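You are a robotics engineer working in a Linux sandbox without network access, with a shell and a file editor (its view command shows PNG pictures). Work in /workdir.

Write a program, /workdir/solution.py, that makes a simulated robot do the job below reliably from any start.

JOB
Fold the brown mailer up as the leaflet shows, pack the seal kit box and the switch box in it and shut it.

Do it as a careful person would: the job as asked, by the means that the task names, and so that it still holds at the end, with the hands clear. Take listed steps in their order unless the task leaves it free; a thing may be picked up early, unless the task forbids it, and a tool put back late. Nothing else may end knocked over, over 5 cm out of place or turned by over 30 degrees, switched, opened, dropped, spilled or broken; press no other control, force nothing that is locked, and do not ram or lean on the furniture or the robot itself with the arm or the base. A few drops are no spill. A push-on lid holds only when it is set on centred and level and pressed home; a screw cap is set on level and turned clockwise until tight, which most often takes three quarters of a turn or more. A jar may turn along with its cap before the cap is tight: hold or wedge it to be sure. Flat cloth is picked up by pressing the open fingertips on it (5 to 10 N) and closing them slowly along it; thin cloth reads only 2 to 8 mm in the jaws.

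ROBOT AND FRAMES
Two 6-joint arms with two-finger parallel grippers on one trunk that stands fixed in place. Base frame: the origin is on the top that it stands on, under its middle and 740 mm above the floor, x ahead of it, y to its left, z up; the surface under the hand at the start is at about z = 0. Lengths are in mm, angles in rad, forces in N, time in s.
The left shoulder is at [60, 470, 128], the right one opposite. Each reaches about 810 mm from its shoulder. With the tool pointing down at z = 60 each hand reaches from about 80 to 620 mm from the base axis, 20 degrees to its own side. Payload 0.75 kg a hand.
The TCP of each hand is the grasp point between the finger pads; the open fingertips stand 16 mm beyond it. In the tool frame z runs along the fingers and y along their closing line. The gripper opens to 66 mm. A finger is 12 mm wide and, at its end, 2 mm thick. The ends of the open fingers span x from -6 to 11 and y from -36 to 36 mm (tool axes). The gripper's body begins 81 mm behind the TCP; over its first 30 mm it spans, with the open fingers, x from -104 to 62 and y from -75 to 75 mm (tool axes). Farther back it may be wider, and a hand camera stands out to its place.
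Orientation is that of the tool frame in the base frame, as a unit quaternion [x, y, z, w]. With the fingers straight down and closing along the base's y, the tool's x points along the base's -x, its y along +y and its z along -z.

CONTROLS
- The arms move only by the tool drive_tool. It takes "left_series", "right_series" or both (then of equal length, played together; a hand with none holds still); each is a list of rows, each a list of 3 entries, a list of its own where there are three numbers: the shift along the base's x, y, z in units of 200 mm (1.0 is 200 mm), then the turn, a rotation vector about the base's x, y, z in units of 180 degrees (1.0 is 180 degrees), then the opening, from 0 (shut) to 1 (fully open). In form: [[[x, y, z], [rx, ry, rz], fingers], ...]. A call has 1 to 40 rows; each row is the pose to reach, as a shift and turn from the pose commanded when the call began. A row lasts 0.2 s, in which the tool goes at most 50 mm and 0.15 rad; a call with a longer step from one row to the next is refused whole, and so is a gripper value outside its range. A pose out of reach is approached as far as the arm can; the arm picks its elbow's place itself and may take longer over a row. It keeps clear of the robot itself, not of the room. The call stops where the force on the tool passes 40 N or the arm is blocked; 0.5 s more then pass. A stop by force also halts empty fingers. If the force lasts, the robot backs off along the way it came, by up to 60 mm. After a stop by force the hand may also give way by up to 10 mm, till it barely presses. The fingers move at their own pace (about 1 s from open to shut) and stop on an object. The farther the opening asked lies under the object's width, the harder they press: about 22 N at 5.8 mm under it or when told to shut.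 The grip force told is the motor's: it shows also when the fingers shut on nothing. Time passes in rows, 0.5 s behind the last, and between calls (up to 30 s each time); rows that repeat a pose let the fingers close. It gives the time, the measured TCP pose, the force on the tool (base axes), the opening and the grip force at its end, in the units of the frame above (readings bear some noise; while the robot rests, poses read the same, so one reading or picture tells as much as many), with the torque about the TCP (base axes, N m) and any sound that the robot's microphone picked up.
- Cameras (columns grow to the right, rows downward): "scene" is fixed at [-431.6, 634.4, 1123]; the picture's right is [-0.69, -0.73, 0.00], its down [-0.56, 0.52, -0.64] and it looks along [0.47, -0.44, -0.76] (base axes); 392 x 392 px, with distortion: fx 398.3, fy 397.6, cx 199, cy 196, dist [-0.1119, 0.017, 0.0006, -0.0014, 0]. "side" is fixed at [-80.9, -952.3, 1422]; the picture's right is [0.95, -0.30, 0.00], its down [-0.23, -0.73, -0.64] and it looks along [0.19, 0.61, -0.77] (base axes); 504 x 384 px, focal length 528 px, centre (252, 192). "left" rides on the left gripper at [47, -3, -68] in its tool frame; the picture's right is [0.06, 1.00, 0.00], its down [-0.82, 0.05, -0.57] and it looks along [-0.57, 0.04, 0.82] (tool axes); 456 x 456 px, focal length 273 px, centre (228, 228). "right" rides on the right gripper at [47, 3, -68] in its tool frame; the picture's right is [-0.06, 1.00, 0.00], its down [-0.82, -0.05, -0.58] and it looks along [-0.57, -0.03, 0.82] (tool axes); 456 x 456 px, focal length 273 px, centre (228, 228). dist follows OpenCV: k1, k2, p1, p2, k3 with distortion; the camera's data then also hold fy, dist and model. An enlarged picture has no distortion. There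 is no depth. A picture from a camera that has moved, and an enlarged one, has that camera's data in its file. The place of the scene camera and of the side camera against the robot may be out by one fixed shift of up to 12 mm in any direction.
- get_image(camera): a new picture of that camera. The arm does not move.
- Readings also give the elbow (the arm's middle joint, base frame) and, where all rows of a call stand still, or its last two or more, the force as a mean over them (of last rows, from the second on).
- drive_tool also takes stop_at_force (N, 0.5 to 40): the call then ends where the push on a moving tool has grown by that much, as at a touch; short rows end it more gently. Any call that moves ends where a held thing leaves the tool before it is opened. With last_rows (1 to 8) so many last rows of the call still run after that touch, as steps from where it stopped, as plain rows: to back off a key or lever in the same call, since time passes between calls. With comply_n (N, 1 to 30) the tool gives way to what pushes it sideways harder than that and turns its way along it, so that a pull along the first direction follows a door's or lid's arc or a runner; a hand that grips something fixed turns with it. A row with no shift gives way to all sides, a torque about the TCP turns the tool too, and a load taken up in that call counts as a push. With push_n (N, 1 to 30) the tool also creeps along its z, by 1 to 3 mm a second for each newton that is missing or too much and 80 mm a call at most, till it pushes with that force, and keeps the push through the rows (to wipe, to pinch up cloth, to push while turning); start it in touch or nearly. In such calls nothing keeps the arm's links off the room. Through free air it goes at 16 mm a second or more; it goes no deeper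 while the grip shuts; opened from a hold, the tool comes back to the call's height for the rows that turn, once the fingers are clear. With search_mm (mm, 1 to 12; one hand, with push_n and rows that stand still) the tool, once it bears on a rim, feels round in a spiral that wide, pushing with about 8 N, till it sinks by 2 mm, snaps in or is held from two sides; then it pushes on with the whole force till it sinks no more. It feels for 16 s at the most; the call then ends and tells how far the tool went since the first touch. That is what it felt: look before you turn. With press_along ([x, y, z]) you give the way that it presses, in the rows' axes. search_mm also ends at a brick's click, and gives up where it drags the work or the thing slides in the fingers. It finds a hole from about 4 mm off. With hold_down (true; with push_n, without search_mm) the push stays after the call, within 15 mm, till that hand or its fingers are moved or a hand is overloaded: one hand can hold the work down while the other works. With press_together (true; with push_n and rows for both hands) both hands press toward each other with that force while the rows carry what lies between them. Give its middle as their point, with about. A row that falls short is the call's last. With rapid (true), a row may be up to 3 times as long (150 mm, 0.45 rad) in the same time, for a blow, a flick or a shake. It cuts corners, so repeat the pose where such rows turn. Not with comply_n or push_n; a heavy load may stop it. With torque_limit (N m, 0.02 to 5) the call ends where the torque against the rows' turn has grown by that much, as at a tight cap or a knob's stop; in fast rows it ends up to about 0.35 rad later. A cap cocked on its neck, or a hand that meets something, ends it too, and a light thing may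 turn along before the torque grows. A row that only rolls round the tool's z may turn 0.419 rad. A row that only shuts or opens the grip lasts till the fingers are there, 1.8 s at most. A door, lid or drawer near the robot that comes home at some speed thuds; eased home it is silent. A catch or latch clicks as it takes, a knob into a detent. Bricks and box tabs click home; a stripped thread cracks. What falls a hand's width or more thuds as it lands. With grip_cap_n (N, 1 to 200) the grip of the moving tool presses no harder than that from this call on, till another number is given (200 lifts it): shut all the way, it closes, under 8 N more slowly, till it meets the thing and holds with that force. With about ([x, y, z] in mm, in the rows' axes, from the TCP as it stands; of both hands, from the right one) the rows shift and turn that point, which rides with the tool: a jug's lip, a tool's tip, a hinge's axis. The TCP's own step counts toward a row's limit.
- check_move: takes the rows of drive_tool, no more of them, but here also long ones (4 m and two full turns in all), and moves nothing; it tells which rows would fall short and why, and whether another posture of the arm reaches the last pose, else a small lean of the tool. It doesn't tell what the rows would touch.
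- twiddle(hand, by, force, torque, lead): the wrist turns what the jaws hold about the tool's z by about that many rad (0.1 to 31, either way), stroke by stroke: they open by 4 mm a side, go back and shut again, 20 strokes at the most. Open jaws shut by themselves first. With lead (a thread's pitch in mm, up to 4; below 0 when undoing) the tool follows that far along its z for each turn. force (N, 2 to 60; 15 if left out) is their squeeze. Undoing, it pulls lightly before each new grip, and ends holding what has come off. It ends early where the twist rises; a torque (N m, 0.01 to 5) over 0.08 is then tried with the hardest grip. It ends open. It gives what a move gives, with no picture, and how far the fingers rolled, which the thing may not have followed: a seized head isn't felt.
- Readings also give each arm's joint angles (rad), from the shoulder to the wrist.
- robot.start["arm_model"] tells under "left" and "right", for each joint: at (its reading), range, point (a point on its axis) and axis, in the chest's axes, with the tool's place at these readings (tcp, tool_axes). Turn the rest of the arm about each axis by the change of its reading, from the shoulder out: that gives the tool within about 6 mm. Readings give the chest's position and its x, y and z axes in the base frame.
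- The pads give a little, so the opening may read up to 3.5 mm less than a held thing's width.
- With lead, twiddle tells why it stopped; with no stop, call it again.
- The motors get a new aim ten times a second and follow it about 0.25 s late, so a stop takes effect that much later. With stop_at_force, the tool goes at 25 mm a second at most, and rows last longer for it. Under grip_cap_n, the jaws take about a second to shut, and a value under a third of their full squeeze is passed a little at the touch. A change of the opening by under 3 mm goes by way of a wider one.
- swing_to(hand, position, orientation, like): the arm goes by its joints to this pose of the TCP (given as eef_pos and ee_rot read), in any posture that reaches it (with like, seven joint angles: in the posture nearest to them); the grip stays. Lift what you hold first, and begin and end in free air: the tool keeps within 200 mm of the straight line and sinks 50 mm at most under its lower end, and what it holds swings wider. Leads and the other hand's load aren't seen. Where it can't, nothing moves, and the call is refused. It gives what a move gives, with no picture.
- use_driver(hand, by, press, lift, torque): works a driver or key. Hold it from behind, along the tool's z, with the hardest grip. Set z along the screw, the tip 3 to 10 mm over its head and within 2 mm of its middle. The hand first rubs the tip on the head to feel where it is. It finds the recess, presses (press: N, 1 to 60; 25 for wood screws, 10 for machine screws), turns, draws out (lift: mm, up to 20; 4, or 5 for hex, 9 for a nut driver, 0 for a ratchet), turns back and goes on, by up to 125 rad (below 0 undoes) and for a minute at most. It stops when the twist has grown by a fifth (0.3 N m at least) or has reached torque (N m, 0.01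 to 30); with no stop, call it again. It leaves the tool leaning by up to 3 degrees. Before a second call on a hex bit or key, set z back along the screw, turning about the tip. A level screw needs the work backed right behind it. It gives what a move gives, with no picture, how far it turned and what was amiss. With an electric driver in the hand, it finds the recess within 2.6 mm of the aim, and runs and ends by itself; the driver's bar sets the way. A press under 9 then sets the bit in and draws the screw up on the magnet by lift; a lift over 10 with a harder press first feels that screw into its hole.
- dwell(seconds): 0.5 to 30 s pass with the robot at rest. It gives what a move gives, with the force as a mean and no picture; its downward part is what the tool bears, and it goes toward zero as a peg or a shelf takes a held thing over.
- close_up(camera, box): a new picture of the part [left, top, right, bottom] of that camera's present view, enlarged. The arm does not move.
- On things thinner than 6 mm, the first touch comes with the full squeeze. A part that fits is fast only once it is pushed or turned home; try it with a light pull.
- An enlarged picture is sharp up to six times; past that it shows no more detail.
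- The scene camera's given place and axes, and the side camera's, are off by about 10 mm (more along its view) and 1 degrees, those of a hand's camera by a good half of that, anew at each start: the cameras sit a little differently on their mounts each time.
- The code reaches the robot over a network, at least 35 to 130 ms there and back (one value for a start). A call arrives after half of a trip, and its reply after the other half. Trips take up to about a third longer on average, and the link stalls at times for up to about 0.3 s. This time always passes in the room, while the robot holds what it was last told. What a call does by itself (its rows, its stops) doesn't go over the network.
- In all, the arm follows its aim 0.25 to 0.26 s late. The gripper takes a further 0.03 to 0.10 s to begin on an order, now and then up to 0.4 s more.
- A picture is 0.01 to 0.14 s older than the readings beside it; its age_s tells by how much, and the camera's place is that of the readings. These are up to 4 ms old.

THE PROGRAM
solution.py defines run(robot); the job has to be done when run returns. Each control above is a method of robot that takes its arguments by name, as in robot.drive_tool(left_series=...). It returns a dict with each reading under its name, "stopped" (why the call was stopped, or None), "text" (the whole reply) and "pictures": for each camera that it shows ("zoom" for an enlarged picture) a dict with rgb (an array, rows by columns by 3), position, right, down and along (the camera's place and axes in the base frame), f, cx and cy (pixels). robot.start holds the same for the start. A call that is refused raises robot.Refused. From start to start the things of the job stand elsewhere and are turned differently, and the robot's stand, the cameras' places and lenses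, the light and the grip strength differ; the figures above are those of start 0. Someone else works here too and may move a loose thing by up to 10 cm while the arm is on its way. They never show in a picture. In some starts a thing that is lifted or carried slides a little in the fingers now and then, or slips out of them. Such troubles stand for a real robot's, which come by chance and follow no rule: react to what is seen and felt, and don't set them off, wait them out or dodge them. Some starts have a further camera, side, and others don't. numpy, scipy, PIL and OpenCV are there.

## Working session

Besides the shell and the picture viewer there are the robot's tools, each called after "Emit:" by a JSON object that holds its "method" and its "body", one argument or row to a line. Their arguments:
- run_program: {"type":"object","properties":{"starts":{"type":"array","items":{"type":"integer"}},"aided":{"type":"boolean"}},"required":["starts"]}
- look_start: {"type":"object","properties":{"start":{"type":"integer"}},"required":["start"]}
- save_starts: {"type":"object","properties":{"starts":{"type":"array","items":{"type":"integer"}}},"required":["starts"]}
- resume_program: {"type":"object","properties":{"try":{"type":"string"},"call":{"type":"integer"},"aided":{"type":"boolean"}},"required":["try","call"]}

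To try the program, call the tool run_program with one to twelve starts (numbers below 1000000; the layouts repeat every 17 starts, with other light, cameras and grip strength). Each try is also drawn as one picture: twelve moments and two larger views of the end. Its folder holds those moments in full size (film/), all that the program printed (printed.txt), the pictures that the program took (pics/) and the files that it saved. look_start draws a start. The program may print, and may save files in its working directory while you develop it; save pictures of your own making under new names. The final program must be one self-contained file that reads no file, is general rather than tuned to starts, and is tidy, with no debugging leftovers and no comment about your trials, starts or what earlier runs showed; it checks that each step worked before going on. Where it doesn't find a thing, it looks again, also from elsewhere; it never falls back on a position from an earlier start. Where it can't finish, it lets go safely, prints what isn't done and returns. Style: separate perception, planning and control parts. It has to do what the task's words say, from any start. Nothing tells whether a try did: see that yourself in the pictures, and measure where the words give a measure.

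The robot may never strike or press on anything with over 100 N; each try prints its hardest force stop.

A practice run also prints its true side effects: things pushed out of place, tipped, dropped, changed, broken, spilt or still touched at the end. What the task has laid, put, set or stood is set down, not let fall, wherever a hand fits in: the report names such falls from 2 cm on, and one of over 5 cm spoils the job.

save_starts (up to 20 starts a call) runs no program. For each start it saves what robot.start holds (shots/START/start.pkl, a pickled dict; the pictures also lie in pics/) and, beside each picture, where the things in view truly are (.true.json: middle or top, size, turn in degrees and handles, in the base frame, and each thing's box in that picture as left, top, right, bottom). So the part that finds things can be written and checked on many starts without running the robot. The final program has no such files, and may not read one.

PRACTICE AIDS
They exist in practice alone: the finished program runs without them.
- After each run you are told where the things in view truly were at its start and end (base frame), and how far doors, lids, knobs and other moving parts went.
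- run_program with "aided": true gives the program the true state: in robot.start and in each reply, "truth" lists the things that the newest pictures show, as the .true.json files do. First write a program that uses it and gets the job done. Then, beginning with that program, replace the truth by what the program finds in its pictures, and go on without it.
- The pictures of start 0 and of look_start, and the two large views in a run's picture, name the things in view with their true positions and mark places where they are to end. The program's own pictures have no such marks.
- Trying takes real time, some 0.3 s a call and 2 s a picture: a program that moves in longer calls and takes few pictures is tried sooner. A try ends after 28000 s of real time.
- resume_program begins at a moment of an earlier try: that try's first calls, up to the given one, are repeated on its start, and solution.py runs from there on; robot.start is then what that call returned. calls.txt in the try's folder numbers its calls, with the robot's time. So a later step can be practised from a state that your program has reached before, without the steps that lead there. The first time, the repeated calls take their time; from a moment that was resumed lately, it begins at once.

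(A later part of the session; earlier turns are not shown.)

```bash
cd /workdir; ls; wc -l src/*.py dev2/*.py; cat src/65_eyes.py
```

```text
cal.pkl
dev
dev2
fits.pkl
pics
runs
shots
solution.py
src
start0
tools
view
  102 src/10_geometry.py
   87 src/20_mailer.py
  133 src/30_arm.py
  153 src/40_planner.py
  127 src/50_motion.py
  360 src/60_vision.py
  186 src/65_eyes.py
   71 src/70_paths.py
  351 src/80_job.py
    8 dev2/dbg.py
  127 dev2/harness.py
   30 dev2/trueeyes.py
    5 dev2/x1.py
    6 dev2/x2.py
 1746 total


CAMERA_IN_TOOL = np.array([47.0, 0.0, -68.0])
ARM_ERROR_SPREAD = np.array([0.03, 0.01, 0.01, 0.05, 0.05, 0.05] + [0.01] * 3 + [6] * 3 + [0.005] * 3 + [6, 6, 2])


def camera_of(picture):
    axes = np.column_stack([picture['right'], picture['down'], picture['along']])
    return np.array(picture['position'], float), Rotation.from_matrix(axes).as_matrix()


def view_way(target, distance, elevation, bearing, roll=0.0):
    """The hand's camera looks at a target past the open fingers."""
    body = np.array([cos(elevation) * cos(bearing), cos(elevation) * sin(bearing), sin(elevation)])
    R = aim(body, -UP) @ yawed(roll) @ rot_y(np.radians(24))
    return way(np.asarray(target) + distance * body, R, FULL_GAP, None, CAMERA_IN_TOOL)


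class Eyes:
    """Takes the pictures, and knows where each camera truly is."""

    def __init__(self, rig):
        self.rig, self.planner = rig, rig.planner
        pictures = rig.robot.start['pictures']
        self.whole = {name: pictures[name] for name in ('scene', 'side') if name in pictures}
        self.fixed = {name: camera_of(picture) for name, picture in self.whole.items()}
        self.mounts = {}
        for hand in SIGN:
            (P, R), (position, axes) = linkage(hand, rig.joints(hand))[:2], camera_of(pictures[hand])
            self.mounts[hand] = (R.T @ (position - P), R.T @ axes)

    def hand_camera(self, hand, q, errors):
        (P, R), (offset, axes) = self.rig.arms[hand].pose(q, errors), self.mounts[hand]
        return P + R @ (offset + errors[9:12]), R @ rotation(errors[6:9]) @ axes

    def hand_view(self, hand):
        self.rig.call('dwell', seconds=0.6)
        self.rig.call('get_image', camera=hand)
        camera = self.hand_camera(hand, self.rig.joints(hand), self.rig.arms[hand].errors)
        return View(self.rig.reading['pictures'][hand], *camera)

    def fixed_view(self, name, points=None):
        """An enlarged picture of some points, or of all that the camera sees."""
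        whole = self.whole[name]
        size = np.array(whole['rgb'].shape[1::-1])
        low, high = np.zeros(2), size
        if points is not None:
            pixels = View(whole, *self.fixed[name]).project(points)
            low, high = np.clip(pixels.min(0) - 20, 0, size - 60), np.clip(pixels.max(0) + 20, 60, size)
        self.rig.call('close_up', camera=name, box=[int(edge) for edge in (*low, *high)])
        return View(self.rig.reading['pictures']['zoom'], *self.fixed[name])

    def watch(self, hand, ways, mailer):
        """A picture from the first of the waypoints that the hand has room for."""
        other = self.planner.other_arm(hand)
        rooms = [min(25, *self.planner.margins(hand, [w._replace(mailer=mailer)], False, (), other).values())
                 for w in ways]
        if max(rooms) < 5:
            raise Mishap(f'the {hand} hand has no room to look')
        self.rig.open(hand)
        self.rig.travel(hand, ways[int(np.argmax(rooms))], False, mailer)
        return self.hand_view(hand)

    def survey(self, turn):
        """Pictures of the whole table, with both hands high above it."""
        views = []
        for bearing in (1.1 + turn, 0.1 + turn):
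            for hand in SIGN:
                self.rig.open(hand)
                self.rig.rise(hand, bearing)
            views += [self.hand_view(hand) for hand in SIGN]
            views += [self.fixed_view(name) for name in self.fixed]
        return views

    def calibration_postures(self, hand, blank, count):
        """Postures, as unlike as can be, from which the hand's camera sees much of the blank's outline."""
        arm, other = self.rig.arms[hand], self.planner.other_arm(hand)
        outline = placed_points(panel_frames(blank), EDGE_PANEL, EDGE_POINT)
        outline = outline[np.isinf(first_hits(panel_frames(blank), blank.at(0, 0, 900), outline + 4 * EDGE_OUT @ blank.axes.T)[1])]
        random, postures = np.random.default_rng(0), []
        for _ in range(2500):
            u, v, *pose = random.uniform((-40, -120, 230, 45, 0, -180), (230, 120, 400, 88, 360, 180))
            w = view_way(blank.at(u, v, 0), *pose)
            q = arm.joints(w.P, w.R, False)
            if q is None or abs(q[3]) > 1.7 or not 0.6 < q[2] < 2.4 or w.P[0] < 70:
                continue
            position, axes = self.hand_camera(hand, q, arm.errors)
            x, y, z = ((outline - position) @ axes).T
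            shown = np.count_nonzero((np.abs(x) < 0.8 * z) & (y > -0.8 * z) & (y < 0.7 * z - 1.3 * np.minimum(np.abs(x), 0.6 * z)))
            if shown > 210 and min(self.planner.margins(hand, [w], False, (), other).values()) > 35:
                postures.append(q)
        if len(postures) < count:
            raise Mishap(f'the {hand} hand cannot look at the blank')
        chosen, left = [arm.q], np.array(postures)
        for _ in range(count):
            spacing = np.min([np.linalg.norm((left - q) * (2, 2, 2, 1, 1, 0.6), axis=1) for q in chosen], axis=0)
            chosen.append(left[spacing.argmax()])
        tour = [chosen.pop(0)]
        while chosen:
            tour.append(chosen.pop(int(np.argmin([np.abs(q - tour[-1]).max() for q in chosen]))))
        return tour[1:]

    def solve_arms(self, shots, blank):
        """Set the arms' errors from the cameras' places relative to the blank; gives the blank's true place."""
        def errors(x, hand):
            return x[3:21] if hand == 'left' else x[21:]

        def misses(x):
            moved = Mailer(*x[:3])
            turn, out = blank.axes @ moved.axes.T, []
            for hand, q, view, whitening in shots:
                position, axes = self.hand_camera(hand, q, errors(x, hand))
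                position = blank.at(0, 0, 0) + turn @ (position - moved.at(0, 0, 0))
                out.append(whitening @ np.r_[rotvec(view.axes @ (turn @ axes).T), view.position - position])
            return np.concatenate(out)

        mean = x = np.r_[blank.x, blank.y, blank.yaw, np.zeros(36)]
        for scale in (300, 60, 15, 6, 3):
            x, _ = settle(misses, np.full(6 * len(shots), scale ** 2), x, mean,
                          np.r_[50, 50, 10, ARM_ERROR_SPREAD, ARM_ERROR_SPREAD], scale)
        if np.median(np.abs(misses(x))) > 2.5:
            raise Mishap('the pictures of the blank do not agree')
        for hand, arm in self.rig.arms.items():
            arm.errors = errors(x, hand)
        return Mailer(*x[:3])

    def calibrate(self, attempt):
        """Find the flat blank, and use it as a target to find the errors of arms and cameras."""
        views = self.survey(-0.25 * attempt)
        blank = locate(Mailer(200, 0, 0), views, 450, 180, 8.0)
        self.planner.table = Table(views, blank)
        shots, views = [], []
        for hand in SIGN:
            for q in self.calibration_postures(hand, blank, 14):
                try:
                    self.rig.travel_to(hand, q, None)
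                except Mishap:
                    continue
                view = self.hand_view(hand)
                views.append((hand, self.rig.joints(hand), view))
                information = view.align(blank, 20)
                if information is not None:
                    noise = np.linalg.inv(information) + np.diag([0.001 ** 2] * 3 + [0.3 ** 2] * 3)
                    shots.append((*views[-1], np.linalg.cholesky(np.linalg.inv(noise)).T))
            if sum(shot[0] == hand for shot in shots) < 8:
                raise Mishap(f'the {hand} camera did not see the blank well')
            self.rig.rise(hand, 0.1)
        blank = self.solve_arms(shots, blank)
        for name in list(self.fixed):
            view = self.fixed_view(name, face_points(blank))
            if view.align(blank, 12) is None or np.linalg.norm(view.position - self.fixed[name][0]) > 50:
                del self.fixed[name]
            else:
                self.fixed[name] = (view.position, view.axes)
        for hand, q, view in views:
            view.position, view.axes = self.hand_camera(hand, q, self.rig.arms[hand].errors)
        views = [view for _, _, view in views] + self.survey(0.0)
        self.planner.table = Table(views, blank)
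        return blank, views

    def mailer(self, guesses, doubtful=()):
        """The mailer as it is now; where the pictures are unclear, they are taken again from elsewhere."""
        guess, views = guesses[0], []
        points = face_points(guess)
        target = (*(points[:, :2].min(0) + points[:, :2].max(0)) / 2, 30.0)
        for bearings in ((100, 115, 85, 130, 70, 150), (135, 150, 70, 115, 100, 85)):
            for hand, s in SIGN.items():
                ways = [view_way(target, distance, elevation, s * bearing)
                        for distance, elevation in ((430, 56), (450, 47), (400, 66)) for bearing in bearings]
                views.append(self.watch(hand, ways, guess))
            views += [self.fixed_view(name, points) for name in self.fixed]
            state = fitted(guesses, views, doubtful)
            if share_found(state, views) > 0.55:
                return state
        raise Mishap('the mailer is not where or how it should be')

    def box(self, guess, mailer):
        """A close look from above at a box that was seen or left at about this place; None if it is not there."""
        hand = 'left' if guess.y > 0 else 'right'
        side = np.degrees(np.arctan2(*(shoulder(hand)[:2] - (guess.x, guess.y))[::-1]))
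        ways = [view_way((guess.x, guess.y, guess.floor), 300, elevation, side + turn)
                for elevation in (72, 60) for turn in (0, -30, 30, -60, 60)]
        view = self.watch(hand, ways, mailer)
        offsets = np.arange(-150, 150, 4.0)
        spot = spot_box(guess.name, [view], sheet(guess.x + offsets, guess.y + offsets, 0.0), guess.floor)
        return spot and fit_box(spot, view)
```

```bash
cd /workdir; cat src/80_job.py; cat dev2/harness.py; cat dev2/x2.py
```

```text
# =============================================================== the job

WORK_PLACE = (285.0, 0.0, 0.0)
TRIES = 4


class Job:
    def __init__(self, robot):
        self.rig = Rig(robot)
        self.planner = self.rig.planner
        self.eyes = Eyes(self.rig)
        self.mailer = None
        self.guesses = []

    def expect(self, angles, place=None):
        """What the next look may show, the latest guess first."""
        guess = (self.guesses or [self.mailer])[0].bent(angles)
        self.guesses.insert(0, guess.placed(*place) if place else guess)

    def look(self, doubtful=()):
        self.mailer = self.eyes.mailer(self.guesses + [self.mailer], doubtful)
        self.guesses = []

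    def ensure(self, what, done, action, creases):
        """Do a step and look at the outcome, till it is done."""
        for _ in range(TRIES):
            if done():
                return
            try:
                action()
            except Mishap as mishap:
                print(f'{what}: {mishap}')
                self.withdraw()
            self.look(creases)
        if not done():
            raise Unfinished(what)

    def withdraw(self):
        """Let go of whatever the hands touch, and draw them back."""
        for hand, arm in self.rig.arms.items():
            self.rig.press(hand, 0)
            if self.rig.here(hand).P[2] < 260:
                for move in (lambda: self.let_go(hand, min(FULL_GAP, self.rig.gap(hand) + 16)),
                             lambda: self.lift_off(hand, 60)):
                    try:
                        move()
                    except Mishap as mishap:
                        print(f'drawing back: {mishap}')

    def get_ready(self):
        for attempt in range(TRIES):
            try:
                self.mailer, views = self.eyes.calibrate(attempt)
                for name in BOX_SIZES:
                    self.find_box(name, spot_box(name, views, Table.CELLS, 0.0))
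                return
            except Mishap as mishap:
                print(f'getting ready: {mishap}')
        raise Unfinished('finding the mailer and the boxes')

    def find_box(self, name, guess):
        """Look closely where a box is thought to be; if it is not there, look over the whole table."""
        for attempt in range(TRIES):
            box = guess and self.eyes.box(guess, self.mailer)
            if box:
                self.planner.table.note(box)
                return box
            guess = spot_box(name, self.eyes.survey(-0.25 * attempt), Table.CELLS, 0.0)
        raise Mishap(f'the {name} is not to be seen')

    def move_box(self, box, goal_of):
        """Pick a box up and set it down; goal_of(hand, turn) gives the place for that grip."""
        rig, table = self.rig, self.planner.table

        def path(hand, turn):
            goal = goal_of(hand, turn)
            return [box_way(at, turn, height, FULL_GAP, self.mailer) for at, height in
                    ((box, 5), (box, 100), (goal, 100), (goal, 5))]

        plan = self.choose(product(SIGN, (0, 180)), path, ('things',))
        hand, turn = plan.option
        rig.open(hand)
        rig.travel(hand, box_way(box, turn, 100, FULL_GAP), plan.flipped, self.mailer)
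        seen = fit_box(box, self.eyes.hand_view(hand))
        if seen is None or np.hypot(seen.x - box.x, seen.y - box.y) > 12:
            raise Mishap(f'the {box.name} has moved')
        box, goal = seen._replace(yaw=box.yaw + wrapped(seen.yaw - box.yaw, 180)), goal_of(hand, turn)
        rig.follow(hand, [box_way(box, turn, height, FULL_GAP) for height in (40, 14, 5)])
        rig.grip(hand, 0, 15)
        width = BOX_SIZES[box.name][1]
        rig.follow(hand, [box_way(at, turn, 100, 0) for at in (box, goal)], step=25)
        if abs(rig.gap(hand) - width) > 6:
            raise Mishap(f'the {box.name} is not in the fingers')
        rig.follow(hand, [box_way(goal, turn, height, 0) for height in (25, 10, 5)])
        rig.grip(hand, width + 12)
        table.note(goal)
        rig.follow(hand, [box_way(goal, turn, 110, width + 12)], step=30)

    def clear_away(self, name):
        """Move a box out of the room that the mailer needs."""
        table = self.planner.table
        standing = self.mailer.bent({'back': 60}).placed(*WORK_PLACE)
        low = np.vstack([points[points[:, 2] < 60, :2] for points in map(face_points, (self.mailer.bent({'back': 20}), standing))])
        zone = cv2.convexHull(low.astype(np.float32))

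        def clear_by(box):
            return min(-cv2.pointPolygonTest(zone, (x, y), True) for x, y, _ in box_corners(box))

        for _ in range(TRIES):
            box = table.boxes[name]
            if clear_by(box) > 45:
                return
            s = 1 if box.y > 0 else -1
            spots = [box._replace(x=x, y=s * y, yaw=box.yaw + wrapped(-box.yaw, 180))
                     for x in range(250, 540, 20) for y in range(260, 560, 20)]
            table.forget(name)
            spots = [spot for spot in spots if clear_by(spot) > 70 and table.carries(box_corners(spot))
                     and table.room(surface_points(box_corners(spot), 20)) > 45
                     and 290 < np.linalg.norm(shoulder('left')[:2] - (spot.x, s * spot.y)) < 480]
            table.note(box)
            if not spots:
                break
            goal = min(spots, key=lambda spot: np.hypot(spot.x - box.x, spot.y - box.y))
            try:
                self.move_box(box, lambda hand, turn: goal)
            except Mishap as mishap:
                print(f'clearing the table: {mishap}')
                self.withdraw()
            self.find_box(name, table.boxes[name])
        raise Unfinished(f'making room for the mailer')

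    def choose(self, options, path_of, touched=(), beside_other=False):
        plan = self.planner.choose(options, path_of, touched, beside_other)
        if plan.margin < -15:
            raise Mishap('no hand has room for this')
        return plan

    def take_hold(self, plan, w, opening, touched=()):
        """Bring the open fingers over a panel along their own length, and pinch it."""
        rig, hand = self.rig, plan.hand
        w = w._replace(gap=opening)
        rig.travel(hand, backed(w, 70), plan.flipped, self.mailer, touched)
        rig.follow(hand, [backed(w, 60), backed(w, 45), backed(w, 30), w], step=15)
        rig.grip(hand, 0)
        if not 1.0 < rig.gap(hand) < 6.0:
            raise Mishap('the card is not between the fingers')

    def let_go(self, hand, opening=20.0):
        self.rig.grip(hand, opening)
        self.rig.follow(hand, [backed(self.rig.here(hand), 70)])

    def lift_ear(self, ear):
        """Bend a flat ear up between the fingertips of one hand, so that a finger fits under it."""
        rig, s = self.rig, PANELS[ear].outward[1]

        def path(hand, facing):
            return [span_way(self.mailer, ear, facing, *key) for key in ((0, 4, 90), (-3, 0, 3), (22, 0, 4), (43, 0, 4))]

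        plan = self.choose(product(SIGN, (1, -1)), path, (ear,))
        hand, facing = plan.option
        rig.travel(hand, span_way(self.mailer, ear, facing, -6, 6, 70), plan.flipped, self.mailer)
        rig.follow(hand, [span_way(self.mailer, ear, facing, -6, 6, 30)])
        outer = rig.feel(hand, span_way(self.mailer, ear, facing, -6, 6, SPAN * sin(6)), fingertip(SPAN, -s * facing))
        inner = rig.feel(hand, span_way(self.mailer, ear, facing, 2, 2, CARD), fingertip(SPAN, s * facing))
        level = np.degrees((outer - inner - CARD + 0.6) / SPAN)

        def at(tilt, outward, height, gap=SPAN):
            return span_way(self.mailer, ear, facing, level + tilt, outward, inner + height, gap)

        for tilt, nudge, hover in ((28, -3, 3.8), (45, -7, 6.0)):
            rig.follow(hand, [at(-0.7, nudge + 11, z) for z in (14, 8, hover)])
            rig.follow(hand, [at(-0.7, nudge, hover)], step=2)
            rig.press(hand, 20)
            rig.follow(hand, [at(0, nudge, 3)])
            rig.follow(hand, [at(0, nudge, 3, SPAN - 7)], grip_cap_n=5)
            rig.follow(hand, [at(a, nudge, 3 + 1.5 * sin(a), SPAN - 7 - 0.2 * a) for (a,) in tween([[0], [tilt]], 3)[1:]])
            rig.press(hand, 0)
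            rig.follow(hand, [at(tilt, nudge, 8, FULL_GAP)])
            rig.follow(hand, [at(tilt, nudge + 2, 30, FULL_GAP)])
        rig.follow(hand, [at(0, 2, 80, FULL_GAP)])
        self.expect({ear: 22})

    def raise_wall(self, end):
        """Raise the front or back wall by one of its ears, and bend it on till it stands by itself."""
        rig = self.rig
        lifting, bending = [(0, 48), (20, 40), (55, 18)], [(55, 18), (90, 0), (148, -16)]

        def path(hand, slant, facing, step=20):
            grasp, creases = ear_grasp(hand, end, 34, 38, slant, facing), (end, f'{hand} {end} ear')
            first = fold_ways(self.mailer, grasp, creases, lifting, step)
            return ([backed(first[0], 70)] + first +
                    fold_ways(self.mailer.placed(*WORK_PLACE), grasp, creases, bending, step))

        ears = [f'{side} {end} ear' for side in SIGN]
        side = self.choose(product(SIGN, (32, 40, 50), (1, -1)), path, ears + ['left wing', 'right wing']).hand
        ear = f'{side} {end} ear'
        self.ensure(f'lifting the {ear}', lambda: self.mailer[ear] > 13, lambda: self.lift_ear(ear), [ear])
        plan = self.choose(product([side], (32, 36, 40, 45, 50), (1, -1)), path, ears + ['left wing', 'right wing'])
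        grasp, creases = ear_grasp(side, end, 34, 38, *plan.option[1:]), (end, ear)
        ways = fold_ways(self.mailer, grasp, creases, lifting)
        self.take_hold(plan, ways[0], FULL_GAP)
        self.expect({end: 25, ear: 20})
        rig.follow(side, ways)
        placed = self.mailer.placed(*WORK_PLACE)
        onward = fold_ways(placed, grasp, creases, bending)
        self.expect({end: 85, ear: 0}, WORK_PLACE)
        if np.linalg.norm(onward[0].P - ways[-1].P) > 15:
            rig.follow(side, [shifted(ways[-1], 15 * UP), shifted(onward[0], 15 * UP)], step=12, turn=4)
        rig.follow(side, onward)
        rig.wait(25)
        rig.follow(side, fold_ways(placed, grasp, creases, [bending[-1], (90, 0)]))
        self.let_go(side)

    def fold_ear(self, side, end):
        ear = f'{side} {end} ear'
        creases, start = (end, ear), (self.mailer[end], self.mailer[ear])
        keys = [start] + (V['bk'] if end == 'back' else V['fk'])

        def path(hand, grasp):
            ways = fold_ways(self.mailer, grasp, creases, keys, 10)
            return [backed(ways[0], 70)] + ways

        slants = (28, 40, 44, 48, 52) if end == 'back' else (60, 68, 75)
        grasps = [ear_grasp(side, end, height, out, slant, facing) for (height, out), slant, facing
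                  in product(((44, 38), (34, 43), (50, 30)), slants, (1, -1))]
        plan = self.choose(product([side], grasps), path, (ear, f'{side} wing'))
        grasp = plan.option[1]
        ways = fold_ways(self.mailer, grasp, creases, keys)
        self.hold_down(OTHER[side], 0, -200 * SIGN[side])
        self.take_hold(plan, ways[0], 30)
        self.expect({ear: 78})
        self.rig.follow(side, ways)
        self.rig.wait(18)
        self.rig.follow(side, fold_ways(self.mailer, grasp, creases, [keys[-1], (min(start[0], 89), 82)]))
        self.let_go(side)
        self.lift_off(OTHER[side])

    def hold_down(self, hand, u, v):
        """Closed fingertips press the mailer onto the table."""
        def path(hand, turn):
            R = self.mailer.axes @ aim(UP, (cos(turn), sin(turn), 0))
            return [way(self.mailer.at(u, v, w), R, 0, self.mailer) for w in (130, 15, 6, 2)]

        plan = self.choose([(hand, 0 if abs(v) < 100 else 90 * SIGN[hand])], path)
        ways = path(*plan.option)
        self.rig.grip(hand, 0)
        self.rig.travel(hand, ways[0], plan.flipped, self.mailer)
        self.rig.follow(hand, ways)
        self.rig.press(hand, 18)
        self.rig.follow(hand, ways[-1:])

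    def lift_off(self, hand, height=130.0):
        self.rig.press(hand, 0)
        self.rig.follow(hand, [shifted(self.rig.here(hand), height * UP)], step=30)

    def prise_flap(self, side):
        """Bend the edge of a flat side flap up, so that the fingers fit under it."""
        rig = self.rig

        def path(hand, facing, keys=((0, 76), (0, 62.5), (20, 61), (40, 59), (66, 58))):
            return [prise_way(self.mailer, side, facing, *key) for key in tween(keys, 2.5)]

        plan = self.choose(product([side], (1, -1)), lambda *option: path(*option)[::8], [f'{side} inner'])
        ways = path(*plan.option)
        self.hold_down(OTHER[side], 0, -200 * SIGN[side])
        rig.grip(side, ways[0].gap)
        rig.travel(side, shifted(ways[0], 60 * UP), plan.flipped, self.mailer)
        rig.follow(side, [shifted(ways[0], z * UP) for z in (12, 4, 0)])
        rig.press(side, 4)
        rig.follow(side, ways[:7])
        rig.press(side, 0)
        self.expect({f'{side} inner': 22})
        rig.follow(side, ways[7:])
        rig.wait(6)
        rig.follow(side, [backed(rig.here(side), 50)])
        self.lift_off(OTHER[side])

    def hold_upright(self, hand):
        """Pinch a folded back ear, draw the back wall upright by it and bear down on it."""
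        ear = f'{hand} back ear'
        keys = [(self.mailer['back'], self.mailer[ear]), (91, 88)]

        def path(hand, grasp):
            ways = fold_ways(self.mailer, grasp, ('back', ear), keys)
            return [backed(ways[0], 70)] + ways

        grasps = [ear_grasp(hand, 'back', 44, 34, slant, facing) for slant, facing in product((48, 55, 62), (1, -1))]
        plan = self.choose(product([hand], grasps), path, (ear, f'{hand} front ear'))
        ways = path(*plan.option)[1:]
        self.take_hold(plan, ways[0], 24)
        self.rig.follow(hand, ways)
        self.rig.press(hand, 14)
        self.rig.follow(hand, ways[-1:])

    def roll_wall(self, side):
        """Raise a side wall over the ears and roll its inner half down till the tabs click."""
        rig, inner, holder = self.rig, f'{side} inner', OTHER[side]
        upright = V['hold'] == 'B' and side == 'left'
        mailer = self.mailer.bent({'back': 91}) if upright else self.mailer

        def path(hand, facing, lean, u, keys=ROLL_UP + ROLL_OVER[1:] + ROLL_DOWN[1:], step=70):
            return [roll_way(mailer, side, facing, lean, u, *key) for key in tween(keys, step)]

        touched = [f'{side} {part}' for part in ('inner', 'top', 'outer', 'back ear', 'front ear')]
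        plan = self.choose(product([side], (1, -1), (-4, -8), (-26, -18)), path, touched)
        if upright:
            self.hold_upright(holder)
        else:
            self.hold_down(holder, *((0, -200 * SIGN[side]) if side == 'left' else (-24, -50 * SIGN[side])))
        ways = path(*plan.option, ROLL_UP, 5)
        edge = self.mailer.point(inner, plan.option[3], SIGN[side] * (INNER_V + 66), 0)
        under = way((*edge[:2], max(edge[2] - 14, 5)), ways[0].R, 0)
        outward = self.mailer.axes[:, 1] * SIGN[side]
        rig.grip(side, 0)
        rig.travel(side, shifted(under, 30 * outward + 50 * UP), plan.flipped, mailer)
        rig.follow(side, [shifted(under, 18 * outward + 3 * UP), shifted(under, 6 * outward), shifted(under, -7 * outward)], step=8)
        self.expect({f'{side} outer': 45, inner: 25})
        rig.follow(side, ways, step=8)
        self.eyes.snap(self.mailer, 150, (0, 100 * SIGN[side], 50))
        for k in range(len(ROLL_OVER) - 1):
            rig.follow(side, path(*plan.option, ROLL_OVER[k:k + 2], 5))
        self.eyes.snap(self.mailer, 150, (0, 100 * SIGN[side], 50))
        if side == 'right':
            self.lift_off(holder, 150)
            rig.follow(holder, [shifted(rig.here(holder), (0, -80 * SIGN[side], 0))], step=30)
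        self.expect({f'{side} outer': 90, f'{side} top': 90, inner: 90, 'back': 88, 'front': 88,
                     f'{side} back ear': 90, f'{side} front ear': 90})
        for k in range(len(ROLL_DOWN) - 1):
            rig.follow(side, path(*plan.option, ROLL_DOWN[k:k + 2], 5))
        self.eyes.snap(self.mailer, 150, (0, 100 * SIGN[side], 50))
        rig.grip(side, 0)
        self.let_go(side, 26)
        rig.press(holder, 0)
        if upright:
            self.let_go(holder)
        elif side == 'left':
            self.lift_off(holder)

    def steps(self):
        """Each step: its name, the test that it is done, the action, and the creases that it bends."""
        for end in END:
            yield (f'raising the {end} wall', lambda: self.mailer[end] > 68, lambda: self.raise_wall(end),
                   [end] + [f'{side} {end} ear' for side in SIGN])
        for end, side in product(END, SIGN):
            ear = f'{side} {end} ear'
            yield f'folding the {ear} in', lambda: self.mailer[ear] > 62, lambda: self.fold_ear(side, end), [ear]
        for side in SIGN:
            creases = [f'{side} {part}' for part in ('outer', 'top', 'inner')]
            yield (f'lifting the {side} flap', lambda: roll_of(self.mailer, side) > 12, lambda: self.prise_flap(side), creases[2:])
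            yield (f'rolling the {side} wall', lambda: roll_of(self.mailer, side) > 170, lambda: self.roll_wall(side), creases)

# ---- practice harness
import pickle,os,time
np.set_printoptions(precision=1,suppress=True,linewidth=200)
TRUTH_NAME={'back':'back wall','front':'front wall','lid':'lid','tuck':'tuck flap'}
for _n in SIGN: TRUTH_NAME.update({_n+' wing':_n+' lid wing',_n+' back ear':_n+' back ear',_n+' front ear':_n+' front ear',_n+' outer':_n+' outer wall',_n+' top':_n+' wall top',_n+' inner':_n+' inner wall'})
SHORT={n:''.join(w[0] for w in n.split()) if ' ' in n else n[:2] for n in CREASES}
def log(*a):
    with open('log.txt','a') as f: f.write(' '.join(map(str,a))+'\n')
def things(r):
    t=r.get('truth') or []
    if isinstance(t,dict): t=t['things']
    return {x['name'].replace('brown mailer ',''):x for x in t}
def brief(m,ref=None): return 'M(%.0f,%.0f,%.0f) '%(m.x,m.y,m.yaw)+' '.join('%s=%.0f'%(SHORT[n],m[n]) for n in CREASES if (abs(m[n])>2 if ref is None else abs(m[n]-ref[n])>1.5))
class Proxy:
    """counts calls, keeps the newest truth"""
    def __init__(s,robot): s.robot=robot; s.n=0; s.start=robot.start; s.Refused=robot.Refused; s.T={}; s.note(robot.start); s.dry=bool(robot.start.get('dry')); s.shown=None
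    def note(s,r):
        T=things(r); s.T.update(T); s.fresh=set(T)
    def __getattr__(s,k):
        f=getattr(s.robot,k)
        def call(**kw):
            s.n+=1
            r=f(**kw); s.note(r); return r
        return call
    def truth(s):
        T=s.T; t=T['brown mailer']; A={n:T[k]['now'] for n,k in TRUTH_NAME.items() if k in T}; yaw=t['yaw']+90
        m=Mailer(*t['centre'][:2],yaw,A); a=[];b=[]
        for n,(u,v) in CENTRE.items():
            k=TRUTH_NAME.get(n,'brown mailer')
            if k in s.fresh and t['tilt']<1.5: a.append(Mailer(0,0,0,A).point(n,u,v)[:2]); b.append(T[k]['centre'][:2])
        if len(a)>5:
            a=np.array(a); b=np.array(b,float); a0=a-a.mean(0); b0=b-b.mean(0); th=np.arctan2((a0[:,0]*b0[:,1]-a0[:,1]*b0[:,0]).sum(),(a0*b0).sum())
            c=b.mean(0)-rot_z(th)[:2,:2]@a.mean(0)
            if abs(wrapped(np.degrees(th)-yaw))<1: m=m.placed(*c,np.degrees(th))
        return m
CENTRE={'base':(0,0),'back':(95.5,0),'lid':(189.6,0),'tuck':(279.7,0),'front':(-95,0)}
for _n,_s in SIGN.items(): CENTRE.update({_n+' outer':(0,132.4*_s),_n+' top':(0,169.9*_s),_n+' inner':(0,206.5*_s),_n+' wing':(189.6,112.5*_s),_n+' back ear':(94.2,122.6*_s),_n+' front ear':(-94.2,122.6*_s)})
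def spy():
    call=Rig.call
    def logged(s,control,hands=(),**kw):
        why=''
        try: call(s,control,hands,**kw)
        except Mishap as e: why=' MISHAP %s'%e; raise
        finally:
            r=s.reading; R=s.robot; txt=''
            for h in hands:
                a=s.arms[h]; P,Q=a.pose(s.joints(h)); P0,Q0=a.pose(a.q)
                txt+=' %s e%.0f/%.0f F%s g%.1f/%.0f'%(h[0],np.linalg.norm(P-P0),np.degrees(np.linalg.norm(rotvec(Q.T@Q0))),str(np.round(r[h+'_wrist_force']).astype(int)).replace('  ',' '),r[h+'_finger_gap'],r[h+'_grip_force'])
            if 'brown mailer' in R.T and not R.dry:
                m=R.truth(); t=R.T['brown mailer']; txt+=' '+brief(m,R.shown)+(' tilt%d z%d'%(t['tilt'],t['centre'][2]) if t['tilt']>1.5 or t['centre'][2]>3 else ''); R.shown=m
            ex=[l for l in r['text'].split('\n') if l and not l.startswith(('left_','right_','chest','time','stops so')) and 'joints allow' not in l]
            log('%d %.0fs %s%s%s%s'%(R.n,r['time'],control[:2],txt,why,' NOTE %s'%str(ex)[:200] if ex else ''))
    Rig.call=logged
    choose=Planner.choose
    def chosen(s,options,path_of,touched=(),beside_other=False):
        t=time.process_time(); p=choose(s,options,path_of,touched,beside_other); W=s.margins(p.hand,path_of(*p.option),p.flipped,touched,s.other_arm(p.hand) if beside_other else None)
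        log('  plan',str(p.option).replace('np.float64','')[:130],'flip' if p.flipped else '','%.0f'%p.margin,{k:int(v) for k,v in sorted(W.items(),key=lambda t:t[1]) if v<15},'%.1fs'%(time.process_time()-t)); return p
    Planner.choose=chosen
def which():
    return int(os.environ['DRY']) if 'DRY' in os.environ else int(os.getcwd().split('start')[-1])
def diff(m,t,tol=3.5): return 'd(%.1f,%.1f,%.1f) '%(m.x-t.x,m.y-t.y,wrapped(m.yaw-t.yaw))+' '.join('%s=%.0f/%.0f'%(SHORT[n],m[n],t[n]) for n in CREASES if abs(m[n]-t[n])>tol)
print=log
_vinit=View.__init__
def _keep(s,picture,position,axes):
    _vinit(s,picture,position,axes); s.picture=picture
View.__init__=_keep
def pack_views(views): return [dict(png=cv2.imencode('.png',v.picture['rgb'])[1],f=v.f,c=v.centre,position=v.position,axes=v.axes) for v in views]
def state(m): return (m.x,m.y,m.yaw,m.angles)
def snap(s,m,half=170,at=(0,0,50)):
    if not s.rig.robot.dry:
        for c in s.fixed: s.fixed_view(c,m.at(*at)+cuboid((-half*.6,half*.6),(-half*.6,half*.6),(-40,40)))
Eyes.snap=snap
def spy_eyes(R):
    global fitted
    fit=fitted
    def fitted(guesses,views,doubtful):
        t=time.process_time(); m=fit(guesses,views,doubtful); T=R.truth() if R.T else m
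        log('  look',brief(m),'|',diff(m,T),'share %.2f %.1fs'%(share_found(m,views),time.process_time()-t))
        pickle.dump(dict(views=pack_views(views),guesses=[state(g) for g in guesses],doubtful=list(doubtful),truth=state(T),fit=state(m)),open('look_%03d.pkl'%R.n,'wb')); return m
    cal=Eyes.calibrate
    def calibrate(s,attempt):
        t=time.process_time(); m,views=cal(s,attempt); T=R.truth() if R.T else m
        log('  calibrated',brief(m),'|',diff(m,T),list(s.fixed),'%.0fs'%(time.process_time()-t),[np.degrees(a.errors[:6]).round(1) for a in s.rig.arms.values()])
        pickle.dump(dict(views=pack_views(views),blank=state(m),truth=state(T),T=R.T,errors={h:a.errors for h,a in s.rig.arms.items()}),open('calib.pkl','wb')); return m,views
    Eyes.calibrate=calibrate
    global fit_box
    fb=fit_box
    def fit_box(guess,view):
        b=fb(guess,view); t=R.T.get(guess.name)
        log('  box',guess.name,b and '(%.0f,%.0f,%.0f)'%b[1:4],t and b and 'd(%.1f,%.1f,%.1f)'%(b.x-t['centre'][0],b.y-t['centre'][1],wrapped(b.yaw-t['yaw'],180)) or t and t['centre'])
        pickle.dump(dict(views=pack_views([view]),guess=tuple(guess),truth=t),open('box_%03d.pkl'%R.n,'wb')); return b
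    ens=Job.ensure
    def ensure(s,what,done,action,creases):
        def act(): log('#### %s at call %d'%(what,R.n)); action()
        ens(s,what,done,act,creases)
    Job.ensure=ensure
def dry_eyes(R):
    Eyes.hand_view=lambda s,h:None; Eyes.fixed_view=lambda s,n,p=None:None
    global fitted,share_found,fit_box,spot_box
    fitted=lambda g,v,d:g[0]; share_found=lambda m,v:1; fit_box=lambda g,v:g
    def spot_box(name,views,cells,floor):
        t=R.T[name]; return TB[0].boxes.get(name) or Box(name,*t['centre'][:2],t['yaw'],0.)
    TB=[]
    def calibrate(s,attempt):
        m=R.truth(); s.survey(0); t=Table.__new__(Table); t.top=(t.CELLS[...,0]>-45).astype(np.uint8); t.heights=np.zeros(t.top.shape); t.boxes={}; L=R.T.get('mailer leaflet')
        if L:
            d=(t.CELLS-L['centre'])@yawed(L['yaw']); t.heights=np.where((abs(d[...,0])<210)&(abs(d[...,1])<97),np.minimum(265,(d[...,1]+100)*2.6),0)
        t.update(); s.planner.table=t; TB.append(t)
        for h in SIGN:
            for q in s.calibration_postures(h,m,14): s.rig.travel_to(h,q,None)
            s.rig.rise(h,.1)
        return m,[]
    Eyes.calibrate=calibrate
def staged(robot,until=None):
    spy(); R=Proxy(robot); J=Job(R)
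    if R.dry: robot.job=J; dry_eyes(R)
    spy_eyes(R) if not R.dry else None
    try:
        J.get_ready()
        for name in BOX_SIZES: log('#### clear',name,'at call',R.n); J.clear_away(name)
        for step in J.steps():
            if R.dry: log('####',step[0],'at call',R.n)
            J.ensure(*step)
            if until and until in step[0]: break
        log('DONE')
    except (Mishap,Unfinished) as e: log('FAILED',e)
def run(robot):
    global V,TRIES; TRIES=2
    BK=[[(70,35),(72,132)],[(76,35),(80,128)],[(76,35),(82,138)]]
    i=[0,1,3,4,5,8].index(which()%17) if which()%17 in [0,1,3,4,5,8] else 1
    V=dict(bk=BK[i%3],fk=[(85,70),(85,143)],hold='AB'[i%2]); log(V)
    staged(robot)
```

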